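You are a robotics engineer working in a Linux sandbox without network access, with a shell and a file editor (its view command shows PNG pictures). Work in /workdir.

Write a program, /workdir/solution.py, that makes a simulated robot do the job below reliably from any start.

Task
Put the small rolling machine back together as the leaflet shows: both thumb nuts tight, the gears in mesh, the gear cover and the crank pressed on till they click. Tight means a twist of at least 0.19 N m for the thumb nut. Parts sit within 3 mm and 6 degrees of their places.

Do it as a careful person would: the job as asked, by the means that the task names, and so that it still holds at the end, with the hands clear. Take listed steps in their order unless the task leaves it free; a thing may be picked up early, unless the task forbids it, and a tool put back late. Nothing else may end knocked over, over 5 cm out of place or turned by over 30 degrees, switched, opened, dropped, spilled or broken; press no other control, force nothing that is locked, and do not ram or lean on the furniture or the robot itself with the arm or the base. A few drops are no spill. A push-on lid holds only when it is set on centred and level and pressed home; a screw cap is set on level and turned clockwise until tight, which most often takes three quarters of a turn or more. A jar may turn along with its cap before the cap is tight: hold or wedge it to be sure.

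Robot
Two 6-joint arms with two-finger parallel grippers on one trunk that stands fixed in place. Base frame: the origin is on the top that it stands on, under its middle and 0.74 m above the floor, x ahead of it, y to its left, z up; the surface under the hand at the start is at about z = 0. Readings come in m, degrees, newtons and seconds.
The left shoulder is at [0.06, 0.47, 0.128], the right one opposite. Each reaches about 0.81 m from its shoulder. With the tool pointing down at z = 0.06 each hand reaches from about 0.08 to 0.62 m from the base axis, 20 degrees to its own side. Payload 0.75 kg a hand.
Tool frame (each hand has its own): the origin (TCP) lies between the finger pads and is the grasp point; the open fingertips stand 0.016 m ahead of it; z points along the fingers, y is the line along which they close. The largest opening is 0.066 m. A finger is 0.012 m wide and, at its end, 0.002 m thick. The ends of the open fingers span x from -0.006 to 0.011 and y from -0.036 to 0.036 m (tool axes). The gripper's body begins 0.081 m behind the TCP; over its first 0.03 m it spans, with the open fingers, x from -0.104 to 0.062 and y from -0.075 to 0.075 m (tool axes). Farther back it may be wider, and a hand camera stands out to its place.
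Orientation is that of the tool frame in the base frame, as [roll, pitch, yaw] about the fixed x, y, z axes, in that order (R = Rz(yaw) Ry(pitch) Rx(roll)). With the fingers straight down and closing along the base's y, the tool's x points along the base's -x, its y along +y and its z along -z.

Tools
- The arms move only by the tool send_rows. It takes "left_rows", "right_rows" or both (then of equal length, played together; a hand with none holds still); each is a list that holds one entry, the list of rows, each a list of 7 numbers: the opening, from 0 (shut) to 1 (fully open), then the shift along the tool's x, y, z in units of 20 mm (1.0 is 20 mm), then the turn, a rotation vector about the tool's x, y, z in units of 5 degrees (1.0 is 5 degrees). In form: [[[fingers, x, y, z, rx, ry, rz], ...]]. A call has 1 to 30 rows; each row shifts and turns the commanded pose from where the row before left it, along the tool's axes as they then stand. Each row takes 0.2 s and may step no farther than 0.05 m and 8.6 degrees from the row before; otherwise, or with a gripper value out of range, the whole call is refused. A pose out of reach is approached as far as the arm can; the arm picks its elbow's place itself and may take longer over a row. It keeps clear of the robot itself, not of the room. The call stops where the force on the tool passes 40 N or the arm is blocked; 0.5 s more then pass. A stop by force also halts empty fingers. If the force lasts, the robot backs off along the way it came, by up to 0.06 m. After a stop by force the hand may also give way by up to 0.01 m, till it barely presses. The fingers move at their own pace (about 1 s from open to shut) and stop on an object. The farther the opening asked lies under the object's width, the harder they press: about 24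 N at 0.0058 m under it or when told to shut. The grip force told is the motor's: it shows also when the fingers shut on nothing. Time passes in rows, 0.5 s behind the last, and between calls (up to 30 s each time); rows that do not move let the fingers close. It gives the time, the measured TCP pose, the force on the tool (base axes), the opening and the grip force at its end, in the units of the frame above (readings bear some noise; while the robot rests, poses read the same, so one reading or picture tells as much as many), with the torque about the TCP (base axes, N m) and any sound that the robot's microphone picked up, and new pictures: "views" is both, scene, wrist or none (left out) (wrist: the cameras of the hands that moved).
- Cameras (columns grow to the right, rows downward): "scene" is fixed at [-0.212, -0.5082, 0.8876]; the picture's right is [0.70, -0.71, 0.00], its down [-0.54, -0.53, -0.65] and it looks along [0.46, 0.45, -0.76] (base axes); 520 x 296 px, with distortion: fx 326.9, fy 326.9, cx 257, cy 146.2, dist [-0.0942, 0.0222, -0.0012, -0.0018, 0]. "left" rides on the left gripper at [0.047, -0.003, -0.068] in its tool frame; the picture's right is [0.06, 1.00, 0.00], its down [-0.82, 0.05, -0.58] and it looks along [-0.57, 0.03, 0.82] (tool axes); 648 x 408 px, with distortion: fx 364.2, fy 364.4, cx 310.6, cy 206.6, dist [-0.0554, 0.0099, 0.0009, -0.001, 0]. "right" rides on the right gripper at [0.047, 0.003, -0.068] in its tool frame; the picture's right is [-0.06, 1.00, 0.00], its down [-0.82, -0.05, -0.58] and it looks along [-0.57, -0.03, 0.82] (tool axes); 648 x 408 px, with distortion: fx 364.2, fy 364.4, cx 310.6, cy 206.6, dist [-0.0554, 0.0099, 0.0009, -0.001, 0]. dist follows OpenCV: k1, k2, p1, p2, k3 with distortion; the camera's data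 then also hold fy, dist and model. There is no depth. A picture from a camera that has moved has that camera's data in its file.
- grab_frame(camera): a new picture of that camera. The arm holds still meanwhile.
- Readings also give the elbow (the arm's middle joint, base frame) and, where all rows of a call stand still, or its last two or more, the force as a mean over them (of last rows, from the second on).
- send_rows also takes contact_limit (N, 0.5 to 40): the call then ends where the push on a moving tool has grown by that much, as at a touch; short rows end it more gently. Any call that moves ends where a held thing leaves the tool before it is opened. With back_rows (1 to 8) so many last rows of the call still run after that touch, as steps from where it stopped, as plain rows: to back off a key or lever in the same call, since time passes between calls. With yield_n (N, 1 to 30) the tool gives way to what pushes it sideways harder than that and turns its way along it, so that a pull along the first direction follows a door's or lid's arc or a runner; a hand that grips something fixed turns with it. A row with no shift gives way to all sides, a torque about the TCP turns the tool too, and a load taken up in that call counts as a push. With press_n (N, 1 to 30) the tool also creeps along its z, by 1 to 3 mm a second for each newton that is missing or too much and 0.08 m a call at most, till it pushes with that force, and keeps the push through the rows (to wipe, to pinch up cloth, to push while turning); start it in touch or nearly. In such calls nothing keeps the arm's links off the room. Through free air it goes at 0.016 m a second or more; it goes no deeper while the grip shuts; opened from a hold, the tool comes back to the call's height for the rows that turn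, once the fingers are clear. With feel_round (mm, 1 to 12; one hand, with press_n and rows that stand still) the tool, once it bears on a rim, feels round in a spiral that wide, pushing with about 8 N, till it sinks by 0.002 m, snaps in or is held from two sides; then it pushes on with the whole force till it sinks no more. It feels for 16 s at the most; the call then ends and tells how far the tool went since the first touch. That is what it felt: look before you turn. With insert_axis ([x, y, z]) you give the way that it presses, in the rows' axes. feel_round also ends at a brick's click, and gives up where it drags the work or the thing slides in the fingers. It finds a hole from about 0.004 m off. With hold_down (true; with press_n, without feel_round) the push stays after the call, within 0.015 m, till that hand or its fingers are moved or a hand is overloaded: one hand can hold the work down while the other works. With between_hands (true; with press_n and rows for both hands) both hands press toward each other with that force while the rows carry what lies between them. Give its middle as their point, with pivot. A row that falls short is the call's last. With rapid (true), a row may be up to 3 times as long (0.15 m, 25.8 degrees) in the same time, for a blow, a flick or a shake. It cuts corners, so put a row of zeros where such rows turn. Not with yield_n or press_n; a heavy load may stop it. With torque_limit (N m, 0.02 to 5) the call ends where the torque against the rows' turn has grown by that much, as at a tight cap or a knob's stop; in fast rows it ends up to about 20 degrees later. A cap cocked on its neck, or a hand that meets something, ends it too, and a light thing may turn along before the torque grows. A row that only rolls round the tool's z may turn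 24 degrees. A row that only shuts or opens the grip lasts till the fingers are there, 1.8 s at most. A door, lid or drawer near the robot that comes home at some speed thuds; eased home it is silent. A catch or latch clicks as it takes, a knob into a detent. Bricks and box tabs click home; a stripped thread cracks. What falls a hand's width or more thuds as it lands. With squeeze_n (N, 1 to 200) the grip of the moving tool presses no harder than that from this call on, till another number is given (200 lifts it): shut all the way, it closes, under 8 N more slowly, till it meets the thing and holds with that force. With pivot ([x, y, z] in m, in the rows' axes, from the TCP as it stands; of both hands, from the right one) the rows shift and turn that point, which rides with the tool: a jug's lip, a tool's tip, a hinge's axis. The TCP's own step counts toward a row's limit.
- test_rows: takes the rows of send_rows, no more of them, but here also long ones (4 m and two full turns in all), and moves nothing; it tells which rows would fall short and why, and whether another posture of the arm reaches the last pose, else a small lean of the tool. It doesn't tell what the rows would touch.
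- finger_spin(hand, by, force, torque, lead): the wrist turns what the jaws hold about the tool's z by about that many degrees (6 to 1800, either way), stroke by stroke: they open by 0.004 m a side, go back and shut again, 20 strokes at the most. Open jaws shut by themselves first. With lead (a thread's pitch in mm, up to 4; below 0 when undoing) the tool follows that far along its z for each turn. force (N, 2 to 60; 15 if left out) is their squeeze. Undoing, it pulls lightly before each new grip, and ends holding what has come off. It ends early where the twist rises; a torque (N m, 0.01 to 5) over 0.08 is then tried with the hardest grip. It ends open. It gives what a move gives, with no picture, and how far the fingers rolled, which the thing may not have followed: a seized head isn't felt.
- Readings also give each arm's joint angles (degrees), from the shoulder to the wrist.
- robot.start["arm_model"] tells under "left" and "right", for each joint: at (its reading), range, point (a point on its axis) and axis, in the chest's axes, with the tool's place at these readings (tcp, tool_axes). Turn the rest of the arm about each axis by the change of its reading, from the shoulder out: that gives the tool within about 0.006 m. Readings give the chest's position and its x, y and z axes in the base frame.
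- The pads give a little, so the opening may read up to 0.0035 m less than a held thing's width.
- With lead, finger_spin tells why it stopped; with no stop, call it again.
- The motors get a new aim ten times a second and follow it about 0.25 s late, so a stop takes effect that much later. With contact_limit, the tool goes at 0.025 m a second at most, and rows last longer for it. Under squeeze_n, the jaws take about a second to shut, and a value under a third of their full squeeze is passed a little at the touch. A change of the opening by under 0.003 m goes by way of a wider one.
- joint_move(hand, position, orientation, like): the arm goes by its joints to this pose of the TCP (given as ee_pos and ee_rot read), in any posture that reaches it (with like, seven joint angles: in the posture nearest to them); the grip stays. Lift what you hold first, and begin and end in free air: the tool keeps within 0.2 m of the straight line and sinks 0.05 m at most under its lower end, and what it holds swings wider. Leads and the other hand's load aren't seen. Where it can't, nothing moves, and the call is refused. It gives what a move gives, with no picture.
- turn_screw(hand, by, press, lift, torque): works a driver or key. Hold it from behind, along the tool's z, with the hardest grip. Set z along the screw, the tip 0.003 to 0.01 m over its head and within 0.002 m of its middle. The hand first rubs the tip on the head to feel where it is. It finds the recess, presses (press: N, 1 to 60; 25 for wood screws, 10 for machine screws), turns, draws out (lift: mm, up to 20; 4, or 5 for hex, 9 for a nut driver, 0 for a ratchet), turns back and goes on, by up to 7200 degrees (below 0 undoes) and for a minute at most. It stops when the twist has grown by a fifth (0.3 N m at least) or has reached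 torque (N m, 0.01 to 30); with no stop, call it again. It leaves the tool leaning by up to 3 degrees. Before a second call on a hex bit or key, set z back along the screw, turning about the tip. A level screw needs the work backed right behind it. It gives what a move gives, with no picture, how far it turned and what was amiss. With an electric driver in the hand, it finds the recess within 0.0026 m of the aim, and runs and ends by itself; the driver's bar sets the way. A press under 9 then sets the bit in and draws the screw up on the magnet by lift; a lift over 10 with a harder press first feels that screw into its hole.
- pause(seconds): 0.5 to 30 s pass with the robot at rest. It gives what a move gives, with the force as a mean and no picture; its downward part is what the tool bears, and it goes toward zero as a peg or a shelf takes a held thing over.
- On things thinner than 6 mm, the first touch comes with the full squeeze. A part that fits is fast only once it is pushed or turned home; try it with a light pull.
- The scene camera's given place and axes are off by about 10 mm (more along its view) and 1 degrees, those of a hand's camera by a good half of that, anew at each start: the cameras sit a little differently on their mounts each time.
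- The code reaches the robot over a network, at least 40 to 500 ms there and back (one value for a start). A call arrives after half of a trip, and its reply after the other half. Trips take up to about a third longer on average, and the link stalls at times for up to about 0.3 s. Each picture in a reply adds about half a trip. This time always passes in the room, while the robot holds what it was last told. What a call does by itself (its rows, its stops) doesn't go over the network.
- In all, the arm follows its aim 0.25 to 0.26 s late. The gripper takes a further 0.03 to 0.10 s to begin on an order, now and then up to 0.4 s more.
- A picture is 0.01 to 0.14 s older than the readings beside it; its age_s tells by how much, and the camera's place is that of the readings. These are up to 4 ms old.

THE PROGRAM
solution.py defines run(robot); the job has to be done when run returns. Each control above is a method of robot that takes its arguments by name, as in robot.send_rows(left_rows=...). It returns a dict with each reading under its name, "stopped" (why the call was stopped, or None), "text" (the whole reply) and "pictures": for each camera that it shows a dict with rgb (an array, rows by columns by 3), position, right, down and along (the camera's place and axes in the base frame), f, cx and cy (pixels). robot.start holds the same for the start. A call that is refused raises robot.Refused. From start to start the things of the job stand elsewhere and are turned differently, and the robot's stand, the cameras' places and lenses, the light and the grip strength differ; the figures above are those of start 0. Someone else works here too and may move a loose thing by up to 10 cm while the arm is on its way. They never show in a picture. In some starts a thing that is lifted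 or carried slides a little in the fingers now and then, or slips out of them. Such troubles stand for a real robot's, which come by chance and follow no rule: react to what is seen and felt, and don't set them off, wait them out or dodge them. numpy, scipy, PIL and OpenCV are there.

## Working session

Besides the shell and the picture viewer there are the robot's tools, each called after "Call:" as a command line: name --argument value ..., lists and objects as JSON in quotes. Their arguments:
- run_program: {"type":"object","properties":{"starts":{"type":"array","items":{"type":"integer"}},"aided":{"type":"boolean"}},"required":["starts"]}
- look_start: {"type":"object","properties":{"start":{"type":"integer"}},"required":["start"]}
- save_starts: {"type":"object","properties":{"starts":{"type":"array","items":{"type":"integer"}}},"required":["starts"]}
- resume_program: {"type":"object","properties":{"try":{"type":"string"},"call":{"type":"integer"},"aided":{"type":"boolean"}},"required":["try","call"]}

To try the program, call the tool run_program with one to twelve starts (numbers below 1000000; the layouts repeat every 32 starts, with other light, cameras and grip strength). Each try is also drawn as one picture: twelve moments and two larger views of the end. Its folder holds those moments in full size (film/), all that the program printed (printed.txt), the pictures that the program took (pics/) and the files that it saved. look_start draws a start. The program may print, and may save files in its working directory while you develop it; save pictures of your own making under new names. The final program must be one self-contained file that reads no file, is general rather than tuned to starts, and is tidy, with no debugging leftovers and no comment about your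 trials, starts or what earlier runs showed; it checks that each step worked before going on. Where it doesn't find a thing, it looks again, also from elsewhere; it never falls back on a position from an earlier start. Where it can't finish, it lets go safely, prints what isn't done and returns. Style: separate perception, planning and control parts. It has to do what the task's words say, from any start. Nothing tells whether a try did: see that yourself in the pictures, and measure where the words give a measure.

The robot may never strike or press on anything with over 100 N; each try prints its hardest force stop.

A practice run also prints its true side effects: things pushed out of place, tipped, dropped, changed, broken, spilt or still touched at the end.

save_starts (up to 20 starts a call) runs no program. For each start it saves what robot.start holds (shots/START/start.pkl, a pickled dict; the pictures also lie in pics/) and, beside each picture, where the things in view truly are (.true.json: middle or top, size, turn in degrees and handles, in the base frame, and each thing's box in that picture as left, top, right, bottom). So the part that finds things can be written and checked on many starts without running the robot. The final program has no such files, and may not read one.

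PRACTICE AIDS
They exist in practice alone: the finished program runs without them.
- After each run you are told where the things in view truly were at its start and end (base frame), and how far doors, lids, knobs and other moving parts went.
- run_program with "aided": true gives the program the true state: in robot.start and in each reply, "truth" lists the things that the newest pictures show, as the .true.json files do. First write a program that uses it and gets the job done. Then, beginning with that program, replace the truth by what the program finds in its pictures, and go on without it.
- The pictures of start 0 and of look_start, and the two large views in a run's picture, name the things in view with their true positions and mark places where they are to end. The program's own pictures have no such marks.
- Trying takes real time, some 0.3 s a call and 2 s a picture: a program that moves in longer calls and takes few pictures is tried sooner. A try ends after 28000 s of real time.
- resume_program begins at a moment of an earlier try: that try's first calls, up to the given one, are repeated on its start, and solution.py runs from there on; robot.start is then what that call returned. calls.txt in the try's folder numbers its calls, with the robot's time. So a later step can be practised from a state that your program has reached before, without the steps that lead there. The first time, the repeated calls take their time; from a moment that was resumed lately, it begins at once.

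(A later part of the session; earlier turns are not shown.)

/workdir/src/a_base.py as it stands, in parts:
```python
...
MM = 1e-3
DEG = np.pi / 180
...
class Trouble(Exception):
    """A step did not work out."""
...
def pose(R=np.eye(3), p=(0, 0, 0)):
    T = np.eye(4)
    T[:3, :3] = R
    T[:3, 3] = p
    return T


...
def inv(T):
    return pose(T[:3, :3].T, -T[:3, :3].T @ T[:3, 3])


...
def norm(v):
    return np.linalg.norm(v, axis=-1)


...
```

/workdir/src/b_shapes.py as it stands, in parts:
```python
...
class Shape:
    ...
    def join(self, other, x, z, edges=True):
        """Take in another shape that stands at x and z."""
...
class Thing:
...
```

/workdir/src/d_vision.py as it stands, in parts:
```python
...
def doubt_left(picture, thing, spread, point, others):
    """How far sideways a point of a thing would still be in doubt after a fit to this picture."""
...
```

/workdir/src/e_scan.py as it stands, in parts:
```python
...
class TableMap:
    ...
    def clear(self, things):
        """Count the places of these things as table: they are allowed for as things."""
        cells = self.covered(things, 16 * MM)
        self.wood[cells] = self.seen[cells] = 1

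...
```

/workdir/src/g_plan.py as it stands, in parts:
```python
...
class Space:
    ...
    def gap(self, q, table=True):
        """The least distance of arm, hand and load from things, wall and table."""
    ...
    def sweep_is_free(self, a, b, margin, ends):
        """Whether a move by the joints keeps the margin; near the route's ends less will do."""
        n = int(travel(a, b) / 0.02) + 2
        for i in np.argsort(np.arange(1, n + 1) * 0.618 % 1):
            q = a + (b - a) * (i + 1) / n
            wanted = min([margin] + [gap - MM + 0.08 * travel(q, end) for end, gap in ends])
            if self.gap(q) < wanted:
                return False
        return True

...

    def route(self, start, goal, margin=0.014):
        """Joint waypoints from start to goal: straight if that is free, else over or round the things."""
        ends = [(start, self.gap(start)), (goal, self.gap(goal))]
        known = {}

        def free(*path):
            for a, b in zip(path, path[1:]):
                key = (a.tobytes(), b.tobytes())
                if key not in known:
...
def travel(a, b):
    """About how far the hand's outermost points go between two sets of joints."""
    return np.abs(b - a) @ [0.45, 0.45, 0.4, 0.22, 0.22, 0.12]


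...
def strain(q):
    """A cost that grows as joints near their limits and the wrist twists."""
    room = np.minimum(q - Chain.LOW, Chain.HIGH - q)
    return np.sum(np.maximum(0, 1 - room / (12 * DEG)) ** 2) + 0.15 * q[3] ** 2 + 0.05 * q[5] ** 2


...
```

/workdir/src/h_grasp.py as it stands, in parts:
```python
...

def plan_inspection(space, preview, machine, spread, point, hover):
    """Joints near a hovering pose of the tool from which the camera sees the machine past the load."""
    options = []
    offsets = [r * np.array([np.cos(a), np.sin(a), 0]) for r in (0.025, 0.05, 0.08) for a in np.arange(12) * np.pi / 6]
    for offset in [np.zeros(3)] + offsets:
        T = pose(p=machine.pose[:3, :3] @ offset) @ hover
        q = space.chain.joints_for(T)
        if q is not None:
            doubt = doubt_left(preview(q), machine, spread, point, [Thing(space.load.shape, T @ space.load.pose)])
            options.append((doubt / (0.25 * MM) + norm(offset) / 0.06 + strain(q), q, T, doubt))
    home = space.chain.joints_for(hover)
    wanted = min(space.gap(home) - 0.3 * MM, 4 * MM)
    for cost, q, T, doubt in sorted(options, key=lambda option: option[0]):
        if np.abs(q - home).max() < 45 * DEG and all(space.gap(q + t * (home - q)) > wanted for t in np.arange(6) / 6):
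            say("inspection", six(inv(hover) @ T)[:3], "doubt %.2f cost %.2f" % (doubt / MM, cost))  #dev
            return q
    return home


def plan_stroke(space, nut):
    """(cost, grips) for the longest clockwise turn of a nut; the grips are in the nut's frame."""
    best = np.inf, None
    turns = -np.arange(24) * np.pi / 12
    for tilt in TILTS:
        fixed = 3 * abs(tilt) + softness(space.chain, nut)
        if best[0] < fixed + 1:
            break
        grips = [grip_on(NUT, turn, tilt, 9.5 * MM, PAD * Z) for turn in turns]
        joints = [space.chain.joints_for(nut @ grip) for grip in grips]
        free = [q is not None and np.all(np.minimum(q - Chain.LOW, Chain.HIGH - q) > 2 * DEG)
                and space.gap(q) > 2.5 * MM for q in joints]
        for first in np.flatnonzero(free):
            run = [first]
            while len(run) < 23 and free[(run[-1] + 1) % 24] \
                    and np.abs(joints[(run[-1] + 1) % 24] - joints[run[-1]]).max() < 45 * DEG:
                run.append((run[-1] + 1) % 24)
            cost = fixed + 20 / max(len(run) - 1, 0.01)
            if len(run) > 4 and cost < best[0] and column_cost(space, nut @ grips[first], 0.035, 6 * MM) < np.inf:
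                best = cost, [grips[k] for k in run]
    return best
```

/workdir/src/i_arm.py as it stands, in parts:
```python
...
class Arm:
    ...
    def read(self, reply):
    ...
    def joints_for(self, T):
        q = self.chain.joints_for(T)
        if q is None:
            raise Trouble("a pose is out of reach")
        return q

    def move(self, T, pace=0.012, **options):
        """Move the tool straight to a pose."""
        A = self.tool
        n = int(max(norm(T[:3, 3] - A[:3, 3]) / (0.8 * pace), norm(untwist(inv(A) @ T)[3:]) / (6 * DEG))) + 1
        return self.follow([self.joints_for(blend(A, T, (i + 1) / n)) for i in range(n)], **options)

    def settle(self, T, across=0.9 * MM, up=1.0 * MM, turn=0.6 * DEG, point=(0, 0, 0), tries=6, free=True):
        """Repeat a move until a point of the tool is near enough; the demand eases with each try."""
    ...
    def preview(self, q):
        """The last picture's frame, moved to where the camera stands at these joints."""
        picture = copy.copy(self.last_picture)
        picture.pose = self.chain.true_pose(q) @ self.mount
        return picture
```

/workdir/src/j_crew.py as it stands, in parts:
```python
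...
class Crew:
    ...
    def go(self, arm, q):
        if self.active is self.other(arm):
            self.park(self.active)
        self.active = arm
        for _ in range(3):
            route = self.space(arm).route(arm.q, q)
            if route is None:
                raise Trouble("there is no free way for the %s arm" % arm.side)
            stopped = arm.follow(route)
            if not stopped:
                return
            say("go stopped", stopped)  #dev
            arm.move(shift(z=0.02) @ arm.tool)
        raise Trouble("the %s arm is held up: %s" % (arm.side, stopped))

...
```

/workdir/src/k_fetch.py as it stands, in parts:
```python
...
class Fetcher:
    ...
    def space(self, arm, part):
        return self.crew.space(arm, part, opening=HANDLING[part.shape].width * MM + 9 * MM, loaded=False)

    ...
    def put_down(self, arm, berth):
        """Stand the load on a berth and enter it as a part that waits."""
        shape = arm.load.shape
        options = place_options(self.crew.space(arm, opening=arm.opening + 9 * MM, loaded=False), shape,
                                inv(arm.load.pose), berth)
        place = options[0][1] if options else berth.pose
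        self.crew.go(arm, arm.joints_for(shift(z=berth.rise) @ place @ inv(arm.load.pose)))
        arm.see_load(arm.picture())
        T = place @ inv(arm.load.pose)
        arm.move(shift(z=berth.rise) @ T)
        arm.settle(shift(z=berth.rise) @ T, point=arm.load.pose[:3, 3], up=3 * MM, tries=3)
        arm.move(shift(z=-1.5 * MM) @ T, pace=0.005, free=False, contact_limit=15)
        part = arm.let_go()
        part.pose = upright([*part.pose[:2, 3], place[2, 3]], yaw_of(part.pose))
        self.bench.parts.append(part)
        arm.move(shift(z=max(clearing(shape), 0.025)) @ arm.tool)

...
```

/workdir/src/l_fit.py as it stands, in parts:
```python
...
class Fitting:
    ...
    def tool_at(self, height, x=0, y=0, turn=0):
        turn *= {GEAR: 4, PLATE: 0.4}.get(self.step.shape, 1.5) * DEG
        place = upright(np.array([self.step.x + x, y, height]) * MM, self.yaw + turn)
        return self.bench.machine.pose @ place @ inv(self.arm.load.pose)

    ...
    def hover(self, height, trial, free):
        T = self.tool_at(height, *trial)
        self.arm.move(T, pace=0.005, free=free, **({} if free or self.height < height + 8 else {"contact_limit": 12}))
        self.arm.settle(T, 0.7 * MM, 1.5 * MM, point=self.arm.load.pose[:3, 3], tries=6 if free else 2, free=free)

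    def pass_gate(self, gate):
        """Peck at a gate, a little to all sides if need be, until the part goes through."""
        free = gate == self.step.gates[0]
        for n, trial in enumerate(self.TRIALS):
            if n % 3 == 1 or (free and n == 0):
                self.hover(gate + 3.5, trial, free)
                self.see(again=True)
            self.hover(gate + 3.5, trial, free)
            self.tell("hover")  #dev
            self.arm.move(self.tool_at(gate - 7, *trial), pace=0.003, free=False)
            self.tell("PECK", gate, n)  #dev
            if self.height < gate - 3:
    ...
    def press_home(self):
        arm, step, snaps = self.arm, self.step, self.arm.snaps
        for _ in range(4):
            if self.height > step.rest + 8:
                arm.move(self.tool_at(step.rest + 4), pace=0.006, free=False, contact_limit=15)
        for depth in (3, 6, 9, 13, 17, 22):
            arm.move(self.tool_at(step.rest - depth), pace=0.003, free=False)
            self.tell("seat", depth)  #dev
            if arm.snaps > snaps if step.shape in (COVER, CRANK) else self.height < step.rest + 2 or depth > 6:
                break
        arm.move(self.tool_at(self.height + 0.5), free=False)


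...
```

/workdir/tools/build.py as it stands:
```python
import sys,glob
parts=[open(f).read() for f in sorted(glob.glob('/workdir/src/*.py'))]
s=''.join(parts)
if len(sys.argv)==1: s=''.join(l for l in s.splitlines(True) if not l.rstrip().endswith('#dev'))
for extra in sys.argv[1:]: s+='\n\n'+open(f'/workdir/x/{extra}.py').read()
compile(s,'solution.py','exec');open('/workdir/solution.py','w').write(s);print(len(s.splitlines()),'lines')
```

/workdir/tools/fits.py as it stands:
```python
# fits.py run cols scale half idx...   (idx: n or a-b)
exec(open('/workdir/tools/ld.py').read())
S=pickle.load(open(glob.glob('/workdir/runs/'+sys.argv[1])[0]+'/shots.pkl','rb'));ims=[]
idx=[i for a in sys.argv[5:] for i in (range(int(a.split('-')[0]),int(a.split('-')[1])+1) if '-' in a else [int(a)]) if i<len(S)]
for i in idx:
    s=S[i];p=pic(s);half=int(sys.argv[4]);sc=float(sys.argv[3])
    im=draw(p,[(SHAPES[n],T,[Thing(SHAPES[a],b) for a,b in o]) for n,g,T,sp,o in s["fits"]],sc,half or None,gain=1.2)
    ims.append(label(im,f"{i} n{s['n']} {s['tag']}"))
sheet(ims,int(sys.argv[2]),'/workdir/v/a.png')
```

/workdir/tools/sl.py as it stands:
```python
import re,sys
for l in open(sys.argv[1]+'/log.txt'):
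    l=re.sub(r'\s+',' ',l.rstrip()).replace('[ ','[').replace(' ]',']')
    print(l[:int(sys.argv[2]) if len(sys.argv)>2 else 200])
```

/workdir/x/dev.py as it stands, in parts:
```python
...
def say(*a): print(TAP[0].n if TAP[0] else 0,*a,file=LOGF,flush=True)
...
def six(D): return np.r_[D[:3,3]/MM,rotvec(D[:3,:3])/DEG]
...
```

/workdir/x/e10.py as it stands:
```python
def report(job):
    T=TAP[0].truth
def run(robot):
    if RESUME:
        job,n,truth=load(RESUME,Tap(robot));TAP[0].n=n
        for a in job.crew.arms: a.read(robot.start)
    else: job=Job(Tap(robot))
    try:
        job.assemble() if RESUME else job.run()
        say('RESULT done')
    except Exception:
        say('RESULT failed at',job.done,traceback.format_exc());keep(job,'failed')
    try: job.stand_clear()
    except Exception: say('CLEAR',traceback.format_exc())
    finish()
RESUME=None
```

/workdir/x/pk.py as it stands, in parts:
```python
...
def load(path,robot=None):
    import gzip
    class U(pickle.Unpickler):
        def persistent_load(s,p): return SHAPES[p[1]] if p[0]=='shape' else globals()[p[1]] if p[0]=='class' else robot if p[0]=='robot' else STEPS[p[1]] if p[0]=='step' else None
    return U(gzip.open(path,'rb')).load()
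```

```bash
cd /workdir && python tools/sl.py runs/033_start17 170 | sed -n '/STATE/,$p'; python tools/sl.py runs/033_start3 170 | tail -22
```

```text
67 STATE step 0 long roller clock 128 wall 82 cpu 15
67 plans long roller ['0.3', 'inf']
70 loc 30 sees long roller 0.82 180 [-0.3 1.1 -0.4 0.1 -0.1 -0.]
73 loc 31 sees long roller 0.85 179 [-0.4 -0.5 0.6 0. 0.1 -0.]
76 pick left long roller tilt 0 [-0.03 0.49 1.06 0.13 -0.04 -0.52] open 0.0241 28.6 [-0.1 -0.9 4.7]
78 loc 32 see_load long roller 0.76 122 [0.7 -0.2 -0. -0.1 -0.4 -0.]
78 inspection [25. -0. 0.1] doubt 0.19 cost 1.19
80 loc 33 see_load long roller 0.96 122 [-0.1 -0. -0.4 -0.1 0.1 -0.]
80 loc 33 see_machine end housing 0.81 111 [-0.4 -0.2 0.3 0.1 -0. 0.]
84 loc 34 see_load long roller 0.92 122 [-0. 0. 0. 0. 0. -0.]
84 loc 34 see_machine end housing 0.89 54 [-0.2 0.1 -0.3 -0. 0. -0.]
85 hover [-0.54 -0.32 30.07 -0. 0.09 -0.02] [1.1 -1.3 -0.5]
86 PECK 26 0 [-0.24 0.33 19.38 0.08 0.12 0.35] [-0.1 -1.6 -0.4]
87 seat 3 [0.09 0.22 15.18 0.08 -0.09 -0.16] [-0.2 0.2 6.4]
93 loc 35 see_machine end housing 0.92 185 [-0.2 0.2 -0.2 0.2 -0. -0.1]
93 loc 35 check long roller 0.74 184 [-0.5 -0.1 0.4 0. -0.1 0.]
93 CHECK long roller 0.74 [-0.52 -0.1 0.39 0.03 -0.06 0.] turn 0.1
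93 STATE step 1 short roller clock 170 wall 107 cpu 16
93 plans short roller ['0.2', 'inf']
96 loc 36 sees short roller 0.77 165 [-0.5 0.4 0.2 0. -0.1 -0.]
99 loc 37 sees short roller 0.88 162 [-0.1 -0.3 0.4 -0. -0. 0.]
102 pick left short roller tilt 0 [-1.01 -0.05 -0.2 -0.03 0.08 0.07] open 0.0241 29.8 [0.1 -0.4 5.9]
104 loc 38 see_load short roller 0.83 128 [0.2 0.7 0.4 0.7 -0.2 -0.]
104 inspection [0. 0. 0.] doubt 0.33 cost 1.33
106 loc 39 see_load short roller 0.8 128 [-0.1 -0.1 -0.2 -0.2 0.1 0.]
106 loc 39 see_machine machine1 1.0 34 [0.2 -0.2 -0.3 0. 0. -0.]
110 loc 40 see_load short roller 0.8 128 [-0. 0. -0. 0. 0. -0.]
110 loc 40 see_machine machine1 1.0 33 [0.2 -0.1 -0.1 -0. -0. -0.1]
111 hover [0.19 0.46 29.42 0.11 0.02 -0.08] [1.3 -0.5 -1.2]
112 PECK 26 0 [0.04 -0.48 21.33 0.05 0.14 -0.1] [0.2 -1.5 -0.9]
113 seat 3 [-0.2 0.45 16.12 0.02 0.04 -0.11] [-1.3 0.9 9.8]
119 loc 41 see_machine machine1 0.88 191 [0.1 -0.1 -0.1 0.1 -0. 0.]
119 loc 41 check short roller 0.84 166 [0.4 -0.6 0.7 0.2 0.1 0.]
119 CHECK short roller 0.84 [0.4 -0.6 0.74 0.22 0.13 0.] turn -74.8
119 STATE step 2 blue wiper clock 209 wall 130 cpu 18
119 plans blue wiper ['0.7', 'inf']
119 plans blue wiper ['0.6', 'inf']
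122 loc 42 sees blue wiper 0.92 106 [-0.9 -2.6 0.8 -1.3 0.4 1.]
125 loc 43 sees blue wiper 0.93 81 [0.9 1.7 -1.6 1.3 -0.2 -0.9]
131 pick left blue wiper tilt 0 [-0.36 -0.26 0.9 0.42 0.11 -0.01] open 0.0189 29.5 [-1.1 0.2 1.5]
133 loc 44 see_load blue wiper 0.9 75 [-0.3 0.4 -0.9 0.3 0.6 0.3]
133 inspection [0. 0. 0.] doubt 0.87 cost 3.50
133 RESULT failed at 2 Traceback (most recent call last):
 File "solution.py", line 2293, in run
 job.assemble() if RESUME else job.run()
 ~~~~~~~^^
 File "solution.py", line 2138, in run
 self.assemble()
 ~~~~~~~~~~~~~^^
 File "solution.py", line 2143, in assemble
 self.do(step)
 ~~~~~~~^^^^^^
 File "solution.py", line 2154, in do
 part = self.set_in(step)
 File "solution.py", line 2171, in set_in
 Fitting(self.crew, arm, step, yaw).run()
 ~~~~~~~~~~~~~~~~~~~~~~~~~~~~~~~~~~~~~~^^
 File "solution.py", line 1999, in run
 self.inspect()
 ~~~~~~~~~~~~^^
 File "solution.py", line 2013, in inspect
 self.crew.go(arm, plan_inspection(self.crew.space(arm), arm.preview, machine, machine_spread(machine, 4, 1, 0.3, 1.5),
 ~~~~~~~~~~~~^^^^^^^^^^^^^^^^^^^^^^^^^^^^^^^^^^^^^^^^^^^^^^^^^^^^^^^^^^^^^^^^^^^^^^^^^^^^^^^^^^^^^^^^^^^^^^^^^^^^^^^^^^
 point, self.tool_at(self.top)))
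 ^^^^^^^^^^^^^^^^^^^^^^^^^^^^^^^
 File "solution.py", line 1619, in go
 raise Trouble("there is no free way for the %s arm" % arm.side)
<run_path>.Trouble: there is no free way for the left arm

133 STATE failed clock 229 wall 145 cpu 22
135 loc 45 see_load blue wiper 0.88 75 [0.1 -0. 0.1 -0. -0.1 0.1]
142 END clock 247 wall 154 cpu 22
 ~~~~~~~^^^^^^
 File "solution.py", line 2154, in do
 part = self.set_in(step)
 File "solution.py", line 2171, in set_in
 Fitting(self.crew, arm, step, yaw).run()
 ~~~~~~~~~~~~~~~~~~~~~~~~~~~~~~~~~~~~~~^^
 File "solution.py", line 1999, in run
 self.inspect()
 ~~~~~~~~~~~~^^
 File "solution.py", line 2013, in inspect
 self.crew.go(arm, plan_inspection(self.crew.space(arm), arm.preview, machine, machine_spread(machine, 4, 1, 0.3, 1.5),
 ~~~~~~~~~~~~^^^^^^^^^^^^^^^^^^^^^^^^^^^^^^^^^^^^^^^^^^^^^^^^^^^^^^^^^^^^^^^^^^^^^^^^^^^^^^^^^^^^^^^^^^^^^^^^^^^^^^^^^^
 point, self.tool_at(self.top)))
 ^^^^^^^^^^^^^^^^^^^^^^^^^^^^^^^
 File "solution.py", line 1619, in go
 raise Trouble("there is no free way for the %s arm" % arm.side)
<run_path>.Trouble: there is no free way for the left arm

139 STATE failed clock 231 wall 151 cpu 25
141 loc 45 see_load blue wiper 0.84 77 [0.2 -0. 0.3 -0. -0.2 0.1]
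144 # send_rows stopped in row 8 (left hand): the force on the tool changed by as much as was asked; the commanded pose now lies on the row's line, as far along as the to
147 END clock 247 wall 160 cpu 25
```

```bash
cd /workdir && grep -h "#" runs/033_start3/log.txt | cut -c1-420
```

```text
144    # send_rows stopped in row 8 (left hand): the force on the tool changed by as much as was asked; the commanded pose now lies on the row's line, as far along as the tool got
```

```bash
cd /workdir && python - <<'E'
p='src/l_fit.py';s=open(p).read()
s=s.replace('''        T = self.tool_at(height, *trial)
        self.arm.move(T, pace=0.005, free=free, **({} if free or self.height < height + 8 else {"contact_limit": 12}))
        self.arm.settle(T, 0.7 * MM, 1.5 * MM, point=self.arm.load.pose[:3, 3], tries=6 if free else 2, free=free)
''','''        T = self.tool_at(height, *trial)
        self.descend(height + 12)
        self.arm.move(T, pace=0.005, free=free)
        self.arm.settle(T, 0.7 * MM, 1.5 * MM, point=self.arm.load.pose[:3, 3], tries=6 if free else 2, free=free)

    def descend(self, height):
        """Go down a stretch on which nothing should be in the way."""
        while self.height > height + 4:
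            goal = max(height, self.height - 20)
            self.arm.move(self.tool_at(goal), pace=0.006, free=False)
            if self.height > goal + 7:
                raise Trouble("the %s is stuck on its way down" % self.step.shape.name)
            if goal == height:
                break
''')
s=s.replace('''        for _ in range(4):
            if self.height > step.rest + 8:
                arm.move(self.tool_at(step.rest + 4), pace=0.006, free=False, contact_limit=15)
''','''        self.descend(step.rest + 8)
''')
open(p,'w').write(s)
p='src/k_fetch.py';s=open(p).read()
s=s.replace(", pace=0.005, free=False, contact_limit=15)",", pace=0.005, free=False)")
open(p,'w').write(s)
p='src/h_grasp.py';s=open(p).read()
a=s.index('def plan_inspection');b=s.index('def plan_stroke')
s=s[:a]+'''def plan_inspection(space, preview, machine, spread, point, hover):
    """Joints near a hovering pose of the tool from which the camera sees the machine past the load."""
    home, options = space.chain.joints_for(hover), []
    offsets = [r * np.array([np.cos(a), np.sin(a), 0]) for r in (0.03, 0.05, 0.08) for a in np.arange(12) * np.pi / 6]
    for offset in [np.zeros(3)] + offsets:
        T = pose(p=machine.pose[:3, :3] @ offset) @ hover
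        q = space.chain.joints_for(T)
        if q is not None and np.abs(q - home).max() < 45 * DEG:
            doubt = doubt_left(preview(q), machine, spread, point, [Thing(space.load.shape, T @ space.load.pose)])
            tightness = 3 * max(0, 1 - space.gap(q) / (8 * MM))
            options.append((doubt / (0.25 * MM) + norm(offset) / 0.06 + tightness + strain(q), q, T, doubt))
    wanted = min(space.gap(home) - 1.5 * MM, 2.5 * MM)
    for cost, q, T, doubt in sorted(options, key=lambda option: option[0]):
        if all(space.gap(q + t * (home - q)) > wanted for t in np.arange(8) / 8):
            say("inspection", six(inv(hover) @ T)[:3], "doubt %.2f cost %.2f" % (doubt / MM, cost))  #dev
            return q
    return home


'''+s[b:]
open(p,'w').write(s)
p='src/g_plan.py';s=open(p).read()
s=s.replace("gap - MM + 0.08 * travel(q, end)","gap - MM + 6 * margin * travel(q, end)")
s=s.replace("def route(self, start, goal, margin=0.014):","def route(self, start, goal, margin):")
open(p,'w').write(s)
p='src/j_crew.py';s=open(p).read()
s=s.replace('''            route = self.space(arm).route(arm.q, q)
''','''            space = self.space(arm)
            route = space.route(arm.q, q, 14 * MM) or space.route(arm.q, q, 5 * MM)
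''')
open(p,'w').write(s)
p='x/e10.py';s=open(p).read()
s=s.replace("traceback.format_exc());keep","short_trace());keep").replace("say('CLEAR',traceback.format_exc())","say('CLEAR',short_trace())")
s='''def short_trace():
    e=sys.exc_info();return repr(e[1])+' @ '+' < '.join('%s:%d'%(f.name,f.lineno) for f in traceback.extract_tb(e[2])[::-1])
'''+s.replace("def report(job):\n    T=TAP[0].truth\n","")
open(p,'w').write(s)
E
cat > tools/sm.py <<'E'
# compact summary of runs: sm.py 034
import re,sys,glob
for d in sorted(glob.glob('/workdir/runs/%s*'%sys.argv[1])):
    out=[];pe={};st=0
    for l in open(d+'/log.txt'):
        w=l.split()
        if len(w)<2: continue
        def flush():
            global st
            if pe: out.append('p'+','.join('%s:%d'%kv for kv in pe.items() if kv[1]>1)) if max(pe.values())>1 else None;pe.clear()
            if st: out.append('s%d'%st);st=0
        if w[1]=='STATE' and w[2]=='step': flush();out.append('|'+w[3])
        elif w[1]=='PECK': pe[w[2]]=pe.get(w[2],0)+1
        elif w[1]=='stroke' and w[2]!='plans': st+=1
        elif w[1]=='pick': flush();out.append(w[2][0].upper()+('' if w[w.index('tilt')+1] in('0','-0') else 't'+w[w.index('tilt')+1].lstrip('-')))
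        elif w[1] in('MISSING','DROPPED','FOUND','CLEAR','NOTE'): flush();out.append(w[1]+'@'+w[0] if w[1]!='NOTE' else '<'+' '.join(w[2:])+'@'+w[0]+'>')
        elif w[1]=='CHECK':
            n=[float(x) for x in re.findall(r'-?\d+\.\d*',l)]
            if n[0]<.6 or abs(n[3])>1.5: flush();out.append('chk(%.2f,%.1f)'%(n[0],n[3]))
        elif w[1]=='#' and ('stopped' in l or 'leant' in l or 'thud' in l or 'reach' in l) and 'torque grew' not in l: flush();out.append('#'+('thud' if 'thud' in l else 'leant' if 'leant' in l else 'reach' if 'reach' in l else 'stop')+'@'+w[0])
        elif w[1]=='RESULT': flush();out.append('=> '+' '.join(w[2:])[:200])
        elif w[1]=='END': out.append(' '.join([w[0]]+w[2:]))
    print(d.split('/')[-1],' '.join(out))
E
python tools/build.py pk dev e10
```

```text
2310 lines
```

Call:
run_program --starts '[17,3]' --aided true

```text
start 17: the program ran to its end; ended at 680 s after 443 calls; force stops 0; side effects: none; picture: runs/034_start17/film.png
truly, at the start (base frame, m): end housing middle [0.25, 0.141, 0.078], turned -95.0 degrees; long roller middle [0.36, 0.412, 0.093], turned -99.0 degrees; short roller middle [0.351, 0.353, 0.085], turned -99.0 degrees; side plate middle [0.344, -0.045, 0.015], turned -96.0 degrees; blue wiper middle [0.291, 0.422, 0.066], turned -99.0 degrees; spacer tube middle [0.342, 0.293, 0.075], turned -99.0 degrees; nylon bush middle [0.355, 0.114, 0.007], turned 180.0 degrees; brass gear middle [0.43, 0.116, 0.005], turned -71.0 degrees; blue wiper middle [0.282, 0.363, 0.066], turned -99.0 degrees; spacer tube middle [0.273, 0.304, 0.075], turned -99.0 degrees; nylon bush middle [0.377, 0.184, 0.007], turned 162.0 degrees; brass gear middle [0.34, -0.15, 0.005], turned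 96.0 degrees; thumb nut middle [0.073, 0.179, 0.009], turned 47.0 degrees; thumb nut middle [0.212, -0.076, 0.009], turned 35.0 degrees; gear cover middle [0.091, -0.154, 0.013], turned 176.0 degrees; crank middle [0.132, 0.122, 0.018], turned -87.0 degrees
truly, at the end (base frame, m): end housing middle [0.25, 0.14, 0.078], turned -95.0 degrees; long roller middle [0.249, 0.127, 0.099], turned -98.0 degrees; short roller middle [0.251, 0.153, 0.091], turned -171.0 degrees; side plate middle [0.345, -0.048, 0.015], turned -96.0 degrees; blue wiper middle [0.253, 0.172, 0.074], turned -95.0 degrees; spacer tube middle [0.255, 0.194, 0.081], turned -170.0 degrees; nylon bush middle [0.355, 0.114, 0.007], turned 180.0 degrees; brass gear middle [0.43, 0.116, 0.005], turned -71.0 degrees; blue wiper middle [0.247, 0.105, 0.074], turned -95.0 degrees; spacer tube middle [0.245, 0.087, 0.081], turned 17.0 degrees; nylon bush middle [0.377, 0.184, 0.007], turned 162.0 degrees; brass gear middle [0.34, -0.15, 0.005], turned 96.0 degrees; thumb nut middle [0.073, 0.179, 0.009], turned 47.0 degrees; thumb nut middle [0.212, -0.076, 0.009], turned 35.0 degrees; gear cover middle [0.091, -0.154, 0.013], turned 176.0 degrees; crank middle [0.132, 0.122, 0.018], turned -87.0 degrees

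start 3: the program ran to its end; ended at 243 s after 140 calls; force stops 0; side effects: none; picture: runs/034_start3/film.png
truly, at the start (base frame, m): end housing middle [0.109, 0.181, 0.078], turned -26.0 degrees; long roller middle [0.274, 0.41, 0.093], turned -99.0 degrees; short roller middle [0.265, 0.35, 0.085], turned -99.0 degrees; side plate middle [0.389, -0.097, 0.015], turned -100.0 degrees; blue wiper middle [0.205, 0.421, 0.066], turned -99.0 degrees; spacer tube middle [0.255, 0.291, 0.075], turned -99.0 degrees; nylon bush middle [0.212, 0.209, 0.007], turned 42.0 degrees; brass gear middle [0.126, -0.062, 0.005], turned -22.0 degrees; blue wiper middle [0.196, 0.361, 0.066], turned -99.0 degrees; spacer tube middle [0.186, 0.302, 0.075], turned -99.0 degrees; nylon bush middle [0.415, 0.06, 0.007], turned -10.0 degrees; brass gear middle [0.302, -0.088, 0.005], turned -103.0 degrees; thumb nut middle [0.361, 0.125, 0.009], turned -131.0 degrees; thumb nut middle [0.16, 0.003, 0.009], turned 96.0 degrees; gear cover middle [0.207, 0.061, 0.013], turned 173.0 degrees; crank middle [0.331, 0.037, 0.018], turned 56.0 degrees
truly, at the end (base frame, m): end housing middle [0.109, 0.181, 0.078], turned -26.0 degrees; long roller middle [0.121, 0.175, 0.099], turned -86.0 degrees; short roller middle [0.097, 0.187, 0.091], turned -101.0 degrees; side plate middle [0.389, -0.097, 0.015], turned -100.0 degrees; blue wiper middle [0.202, 0.416, 0.066], turned -99.0 degrees; spacer tube middle [0.254, 0.292, 0.075], turned -99.0 degrees; nylon bush middle [0.212, 0.209, 0.007], turned 42.0 degrees; brass gear middle [0.126, -0.062, 0.005], turned -22.0 degrees; blue wiper middle [0.194, 0.362, 0.066], turned -99.0 degrees; spacer tube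 middle [0.185, 0.302, 0.075], turned -99.0 degrees; nylon bush middle [0.415, 0.06, 0.007], turned -10.0 degrees; brass gear middle [0.302, -0.088, 0.005], turned -103.0 degrees; thumb nut middle [0.361, 0.125, 0.009], turned -131.0 degrees; thumb nut middle [0.16, 0.003, 0.009], turned 96.0 degrees; gear cover middle [0.207, 0.061, 0.013], turned 173.0 degrees; crank middle [0.331, 0.037, 0.018], turned 56.0 degrees
```

```bash
cd /workdir && python tools/sm.py 034; python tools/sl.py runs/034_start3 170 | tail -12; python tools/sl.py runs/034_start17 130 | sed -n '/step 2/,$p' | grep -v "loc " | cut -c1-100| head -120
```

```text
034_start17 |0 L |1 L |2 L p26:8 |3 L #leant@209 p26:5 |4 L |5 L |6 Lt12 p183:4,167:2,156:12 => failed at 6 Trouble('the side plate does not go in') @ pass_gate:2049 < run:2002 < set_in:2181 < do:2164 < assemble:2153 < run:2148 < run:2303 443 clock 680 wall 479 cpu 35
034_start3 |0 L |1 L |2 L => failed at 2 Trouble('there is no free way for the left arm') @ go:1620 < inspect:2014 < run:2000 < set_in:2181 < do:2164 < assemble:2153 < run:2148 < run:2303 140 clock 243 wall 159 cpu 29
121 STATE step 2 blue wiper clock 207 wall 132 cpu 21
121 plans blue wiper ['0.4', 'inf']
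121 plans blue wiper ['0.9', 'inf']
124 loc 41 sees blue wiper 0.76 108 [1.2 -3.7 0.3 -0.8 -0.9 -3.9]
127 loc 42 sees blue wiper 0.91 106 [-0.8 2.2 -0.2 0.7 0.5 5.2]
130 pick left blue wiper tilt 0 [0.02 -0.14 1.23 0.22 -0.04 0.51] open 0.0189 33.3 [0.7 -1.2 4.4]
132 loc 43 see_load blue wiper 0.83 76 [-0.7 0.3 -2.1 0.2 0.9 -0.3]
132 inspection [0. 0. 0.] doubt 0.40 cost 3.39
132 RESULT failed at 2 Trouble('there is no free way for the left arm') @ go:1620 < inspect:2014 < run:2000 < set_in:2181 < do:2164 < assemble:2153 < run:2148 < run:2303
132 STATE failed clock 223 wall 149 cpu 29
134 loc 44 see_load blue wiper 0.83 75 [0.4 -0. 0.6 -0. -0.4 0.1]
140 END clock 243 wall 159 cpu 29
121 STATE step 2 blue wiper clock 213 wall 129 cpu 18
121 plans blue wiper ['0.7', 'inf']
121 plans blue wiper ['0.6', 'inf']
130 pick left blue wiper tilt 0 [-0.23 -0.31 0.14 -0.03 0.09 0.53] open 0.0189 28.9 [0.6 0.1 5.3]
132 inspection [0. 0. 0.] doubt 0.86 cost 5.68
141 hover [-0.28 -0.34 28.99 -0.09 0.05 0.02] [-1.3 -0.3 -0.4]
142 PECK 26 0 [3.27 1.15 24.83 0.18 -0.66 0.01] [-0.9 0. 12.1]
155 hover [0.17 0.39 29.74 0.11 -0.06 -0.04] [1.6 -0.8 -0.3]
156 PECK 26 1 [1.64 -0.22 24.54 0.09 -0.46 -0.06] [-0.1 -1. 11.6]
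161 hover [0.18 0.59 29.33 0. 0.12 1.56] [0.1 -1. 0.2]
162 PECK 26 2 [1.83 0.38 24.84 0.08 -0.48 1.64] [-0.8 -0.4 10.2]
164 hover [-0.2 0.21 30.93 0.02 -0.03 -1.34] [-1.4 0.1 -0.8]
165 PECK 26 3 [1.49 1.46 24.75 0.29 -0.54 -1.86] [-0.4 0.4 12.6]
169 hover [-0.09 -1.14 30.02 -0.11 0.06 0.06] [-0.4 1.5 -0.7]
170 PECK 26 4 [0.31 0.39 24.54 0.28 -0.16 -0.06] [-0.7 0.4 10.7]
177 hover [1.32 1.7 30.03 0.07 -0.17 1.56] [0. 1. 0.6]
178 PECK 26 5 [3.5 3.06 24.36 0.35 -0.58 1.54] [0.1 -0.2 11.5]
182 hover [-0.53 -0.22 29.62 -0.01 -0.22 -1.45] [0.9 -2.2 -0.6]
183 PECK 26 6 [-0.95 -0.29 24.52 0.08 -0.23 -1.46] [-0.5 0. 12.2]
188 hover [1.77 -1.11 30.06 -0.02 -0.04 -0.11] [0.1 -0.4 -0.3]
189 PECK 26 7 [2.9 0.72 21.8 0.46 -0.46 -0.04] [1.1 -1.2 1.9]
190 seat 3 [2.76 0.61 14.48 0.16 -0.45 -0.15] [-0.7 -1.9 1.2]
196 CHECK blue wiper 0.81 [0.17 -0.07 -0.72 -0.17 0.28 0.26] turn 0.1
196 STATE step 3 blue wiper clock 317 wall 201 cpu 23
196 plans blue wiper ['0.3', 'inf']
206 pick left blue wiper tilt 0 [0.33 -0.26 0.41 -0.17 -0.16 0.07] open 0.0189 28.7 [-0.6 -0.1 3.9]
208 inspection [0. 0. 0.] doubt 0.39 cost 2.98
209 # send_rows the left upper arm leant on something, up to 25 N
219 hover [-0.86 -0.53 30.3 -0.1 0.13 0.01] [0.3 0.4 -0.1]
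220 PECK 26 0 [1.63 1.24 23.14 0.38 -0.3 -0.1] [-2.1 0.7 12.]
230 hover [0.91 1.31 30.04 0.12 -0.28 0.01] [-0.1 -0.4 -0.4]
231 PECK 26 1 [2.02 0.87 24.83 0.02 -0.38 -0.1] [-0.7 1.7 11.5]
238 hover [-0.04 0.1 30.33 -0.06 0.09 1.62] [-0.5 0.4 -0.6]
239 PECK 26 2 [4.76 2.82 25.68 0.61 -0.63 1.51] [-1.3 -0.1 13.2]
242 hover [-0.28 0.81 29.43 0.04 0.04 -1.39] [1.4 -2.4 -0.2]
243 PECK 26 3 [3.19 1.82 25.46 0.39 -0.77 -1.8] [-1.4 0.2 12.7]
250 hover [-0.26 -0.6 29.54 0.08 -0.02 0.08] [0.1 -0.2 -0.1]
251 PECK 26 4 [-0.24 -0.38 19.64 0.17 -0.12 -0.14] [0. 0.2 1.3]
252 seat 3 [1.2 1.07 13.56 0.36 -0.23 -0.14] [-1.3 1.1 9.7]
258 CHECK blue wiper 0.99 [0.45 0.43 -1.41 -0.16 2.2 0.28] turn 0.1
258 STATE step 4 spacer tube clock 408 wall 262 cpu 30
258 plans spacer tube ['0.6', 'inf']
258 plans spacer tube ['0.6', 'inf']
267 pick left spacer tube tilt 0 [-0.59 0.02 0.28 0.01 0.04 0.24] open 0.0118 28.6 [0.6 0.5 4.6]
269 inspection [-15. -25.98 -0.02] doubt 0.30 cost 2.00
281 hover [-0.35 1.13 159.3 0.26 0.01 0.02] [-0.6 0.1 -1.]
282 PECK 156 0 [-0.25 -0.53 148.62 -0.1 -0. -0.02] [1.8 -4. 1.]
283 hover [-0.49 -0.39 144.22 -0.05 0.08 -0.03] [2.1 -3.1 2.1]
284 PECK 140 0 [0.35 -0.94 134.12 -0.02 -0.06 0.04] [0.7 -3. 1.8]
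291 seat 3 [0.12 -0.57 26.12 -0.16 -0.07 -0.03] [0. 0.4 8.]
297 CHECK spacer tube 0.92 [0.2 0.02 -1.11 0.45 0.08 -0.] turn 120.0
297 STATE step 5 spacer tube clock 469 wall 305 cpu 31
297 plans spacer tube ['0.1', 'inf']
307 pick left spacer tube tilt 0 [-0.45 -0.4 0.67 0.18 0.12 0.02] open 0.0115 28.7 [1.3 -0.9 6.1]
309 inspection [-15. -25.98 0.07] doubt 0.30 cost 1.71
320 hover [0.01 0.91 159.88 0.27 0.04 -0.19] [-0.2 -0.1 0.]
321 PECK 156 0 [0.58 0.39 148.57 0.03 -0.09 0.09] [1.2 -1.8 0.8]
322 hover [0.26 0.42 142.97 0.02 -0.09 0.07] [1.7 -2.4 0.4]
323 PECK 140 0 [0.25 0.6 134.77 0.02 -0.08 0.05] [0. -1.8 0.8]
330 seat 3 [-0.26 0.35 26.65 0.07 -0.03 -0.23] [-0.5 1.5 10.7]
336 CHECK spacer tube 0.90 [0.47 -0.32 0.99 0.47 0.63 -0.] turn -75.2
336 STATE step 6 side plate clock 527 wall 347 cpu 32
336 plans side plate ['1.3', '5.2']
347 pick left side plate tilt -12 [-0.33 0.89 0.33 -0.26 -0.06 -0.19] open 0.0533 29.1 [-0.2 0.2 0.2
349 inspection [39.05 69.35 -8.06] doubt 0.58 cost 3.71
355 hover [-0.38 -0.01 186.69 -0.25 0.08 0.08] [0. 0.6 -0.4]
356 PECK 183 0 [-3.54 -1.39 184.86 -0.87 1.7 0.01] [0.3 1.2 12.5]
363 hover [0.4 -0.56 187.19 -0.15 -0.1 0.16] [-0.9 0.1 -1.]
364 PECK 183 1 [-4.01 -1.91 184.86 -0.69 1.22 0.07] [0.3 0. 11.9]
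366 hover [-1.11 -0.41 186.89 0.05 -0.1 0.62] [1.5 -2. -0.1]
367 PECK 183 2 [-4.99 -0.85 184.87 -0.67 1.72 0.26] [0.1 -0.3 11.7]
371 hover [0.99 -0.39 186.46 0.04 -0.02 -0.38] [-0.4 -0.2 -2.3]
372 PECK 183 3 [0.7 -0.71 175.58 -0.15 0.19 -0.27] [0.3 0. -0.1]
375 hover [-0.79 -0.06 170.98 -0.04 0.2 0.1] [1.3 -0.5 -0.6]
376 PECK 167 0 [-2.89 -1.48 166.63 -0.6 0.91 -0.3] [0. -0.1 8.]
382 hover [-0.26 -0.32 170.74 -0.15 0.02 0.01] [-0.3 -0.7 -0.5]
383 PECK 167 1 [-0.23 -0.48 160.33 -0.15 0.12 -0.22] [0.2 -0.3 -0.4]
386 hover [-0.44 -0.59 160.43 -0.14 0.22 -0.02] [0. -1.9 0.4]
387 PECK 156 0 [-2.8 -1.92 158.01 -0.76 1.34 -0.01] [-0.6 2.7 13.2]
392 hover [0.37 0.1 159.29 0.11 0.15 -0.09] [-0.9 -0.2 -1.6]
393 PECK 156 1 [-2.84 -1.93 157.79 -0.79 1.19 -0.08] [-0.3 3.6 13.1]
395 hover [-0.82 -0.52 159.63 -0.08 0.18 0.58] [0.2 -0.1 -1.5]
396 PECK 156 2 [-2.91 -1.34 157.81 -0.79 1.3 0.42] [-1.6 3.5 13.3]
398 hover [0.35 -0.84 159.4 -0.09 0.06 -0.32] [-0.6 1.3 -2.]
399 PECK 156 3 [-1.96 -1.97 157.79 -0.78 1.38 -0.18] [0.1 2. 11.3]
405 hover [-0.54 1.3 159.93 -0.02 0.1 0.02] [-0.6 0.3 -2.]
406 PECK 156 4 [-2.82 -0.04 157.72 -0.72 1.32 0.07] [-0.7 2.2 12.4]
409 hover [0.05 -1.09 159.43 -0.02 -0.1 0.62] [-0.6 0.4 -1.6]
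410 PECK 156 5 [-3.1 -2.78 157.92 -0.73 1.13 0.67] [0.2 2.9 11.]
411 hover [1.27 -0.32 158.81 -0.21 0.19 -0.42] [0.1 -1. -2.5]
412 PECK 156 6 [-0.99 -1.43 157.78 -0.72 1.31 -0.43] [-1.3 2.2 12.2]
417 hover [-1.06 0.12 160.37 -0.37 -0.11 -0.15] [1.5 -2.8 -0.1]
418 PECK 156 7 [-3.91 -0.17 157.93 -0.69 1.2 -0.13] [-0.1 2.5 12.2]
421 hover [1.03 -1.2 159.93 0.01 0.07 0.21] [-1.7 1.7 -0.3]
422 PECK 156 8 [-2.71 -3.43 157.73 -0.78 1.4 0.3] [-1.1 3.2 12.8]
425 hover [0.6 0.57 159.23 -0.18 0.07 -0.62] [0.1 -0.9 -0.8]
426 PECK 156 9 [-1.44 -0.52 157.6 -0.69 1.09 -0.43] [-0.8 4. 12.5]
431 hover [-2.13 -1. 158.84 -0.05 0.06 -0.12] [0.8 -0.4 -0.9]
432 PECK 156 10 [-4.61 -2.36 157.73 -0.83 1.39 -0.02] [-0.6 2.5 11.8]
433 hover [2.13 -1.13 159.1 0.14 -0.04 0.41] [-0.6 0.2 -2.9]
434 PECK 156 11 [1.43 -2.37 157.47 -0.57 0.88 0.48] [-1.8 5.1 12.3]
434 RESULT failed at 6 Trouble('the side plate does not go in') @ pass_gate:2049 < run:2002 < set_in
434 STATE failed clock 657 wall 464 cpu 34
443 END clock 680 wall 479 cpu 35
```

```bash
cd /workdir && python tools/sl.py runs/034_start17 130 | sed -n '/step 6/,$p' | grep "loc " | head -14; python tools/fits.py 034_start17 2 1.2 0 83 84 85 88
```

```text
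339 loc 71 sees side plate 1.0 177 [0. -0.5 0.5 -0. -0.1 -0.1]
342 loc 72 sees side plate 0.84 141 [-0.4 -0.1 -0.2 -0.1 0. -0.]
349 loc 73 see_load side plate 0.81 133 [0.4 -0.1 0.2 0.1 0.1 -0.1]
351 loc 74 see_load side plate 0.8 133 [0.1 -0. 0.1 0.2 -0. 0.]
351 loc 74 see_machine machine6 0.64 23 [2.6 -3.4 -1.5 0. 0.4 1.5]
354 loc 75 see_load side plate 0.8 133 [0. -0. 0. 0. -0. -0.]
354 loc 75 see_machine machine6 0.0 0 [0. 0. 0. 0. 0. 0.]
360 loc 76 see_load side plate 0.8 133 [-0. -0. 0. 0. 0. -0.]
360 loc 76 see_machine machine6 0.0 0 [0. 0. 0. 0. 0. 0.]
380 loc 77 see_load side plate 0.8 128 [0.3 0. 0.2 -0.1 -6.6 0.1]
380 loc 77 see_machine machine6 0.0 0 [0. 0. 0. 0. 0. 0.]
389 loc 78 see_load side plate 0.72 120 [0. 0.1 0.1 -0.1 -0.5 0.1]
389 loc 78 see_machine machine6 0.0 0 [0. 0. 0. 0. 0. 0.]
403 loc 79 see_load side plate 0.74 121 [-0.1 0. 0.1 -0. -0.4 0.2]Traceback (most recent call last):
  File "/workdir/tools/fits.py", line 9, in <module>
    sheet(ims,int(sys.argv[2]),'/workdir/v/a.png')
    ~~~~~^^^^^^^^^^^^^^^^^^^^^^^^^^^^^^^^^^^^^^^^^
  File "<string>", line 22, in sheet
ValueError: max() iterable argument is empty
```

```bash
cd /workdir && python tools/fits.py 034_start17 2 1.2 0 74 75 77 79
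```

```text
(no output)
```

View /workdir/v/a.png

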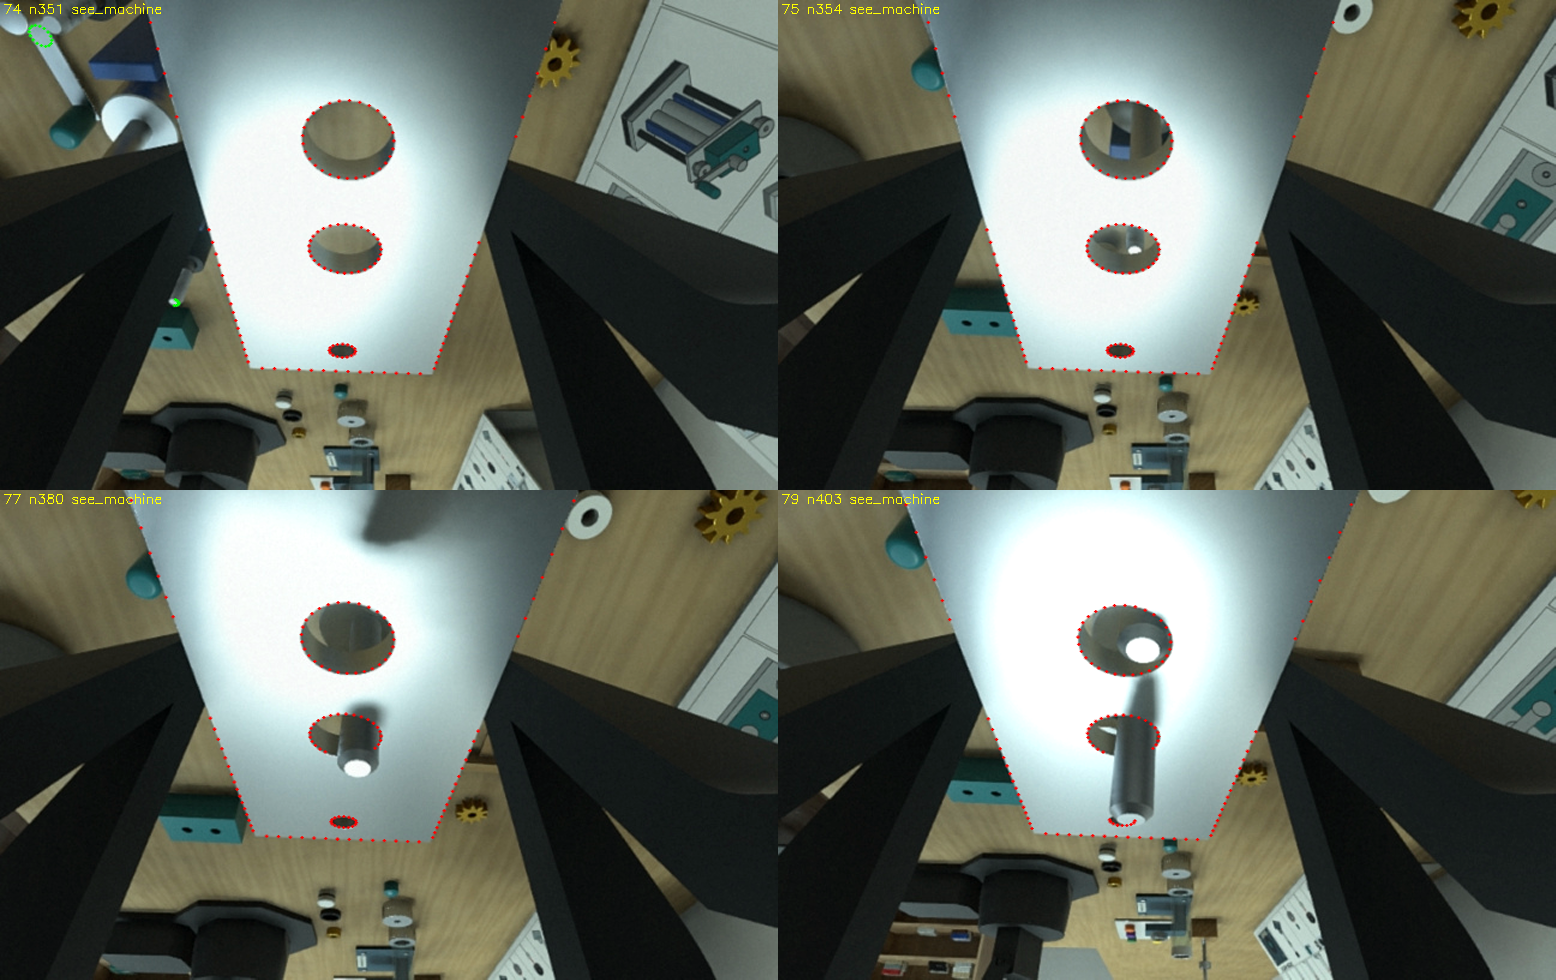

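```bash
cd /workdir && python tools/sl.py runs/034_start17 130 | sed -n '/step 2/,/step 4/p' | grep "see_\|check" | cut -c1-90; python tools/fits.py 034_start17 3 2.6 100 45 46 47 49 54 56
```

```text
132 loc 44 see_load blue wiper 0.91 76 [-0.3 0.4 -0.8 0.2 0.4 0.2]
134 loc 45 see_load blue wiper 0.0 6 [0. 0. 0. 0. 0. 0.]
134 loc 45 see_machine machine2 0.83 47 [0. 0.2 0.1 0.2 0.3 -0.1]
139 loc 46 see_load blue wiper 0.0 5 [0. 0. 0. 0. 0. 0.]
139 loc 46 see_machine machine2 0.73 37 [0.4 0.1 0. 0. 0. -0.1]
149 loc 47 see_load blue wiper 0.0 3 [0. 0. 0. 0. 0. 0.]
149 loc 47 see_machine machine2 0.84 40 [-0.3 -0.1 -0.2 -0.1 -0. 0.1]
168 loc 48 see_load blue wiper 0.0 4 [0. 0. 0. 0. 0. 0.]
168 loc 48 see_machine machine2 0.79 43 [0. 0.2 0.1 0. -0. 0.]
187 loc 49 see_load blue wiper 0.0 2 [0. 0. 0. 0. 0. 0.]
187 loc 49 see_machine machine2 0.71 43 [-0.2 -0.6 -0.2 -0.1 -0. -0.]
196 loc 50 see_machine machine2 0.84 122 [-0.1 0.5 -0. 0.1 0. 0.1]
196 loc 50 check blue wiper 0.81 76 [0.2 -0.1 -0.7 -0.2 0.3 0.3]
208 loc 53 see_load blue wiper 0.85 75 [-0.6 0.1 -0.7 0. 0.5 0.1]
210 loc 54 see_load blue wiper 0.76 62 [-3.5 -0.8 -1.2 -0.6 2.2 -0.1]
210 loc 54 see_machine machine3 0.56 80 [0.1 -0.1 -0.2 0.2 -0.1 -0.1]
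214 loc 55 see_load blue wiper 0.69 67 [2.3 0.4 0.7 0.2 -1.4 -0.1]
214 loc 55 see_machine machine3 0.76 78 [0. -0.2 0.1 -0.2 0. -0.2]
223 loc 56 see_load blue wiper 0.81 67 [-0. -0.3 1.7 -0.1 -0.5 0.1]
223 loc 56 see_machine machine3 0.77 83 [0. -0. -0.1 -0. -0. 0.]
245 loc 57 see_load blue wiper 0.77 69 [-7. -0.7 -0. -0.3 4.1 0.2]
245 loc 57 see_machine machine3 0.77 81 [0.9 0.1 -0.1 0. 0.1 0.1]
258 loc 58 see_machine machine3 0.89 169 [-1.2 -0. -0.1 0. -0. 0.1]
258 loc 58 check blue wiper 0.99 97 [0.4 0.4 -1.4 -0.2 2.2 0.3]
```

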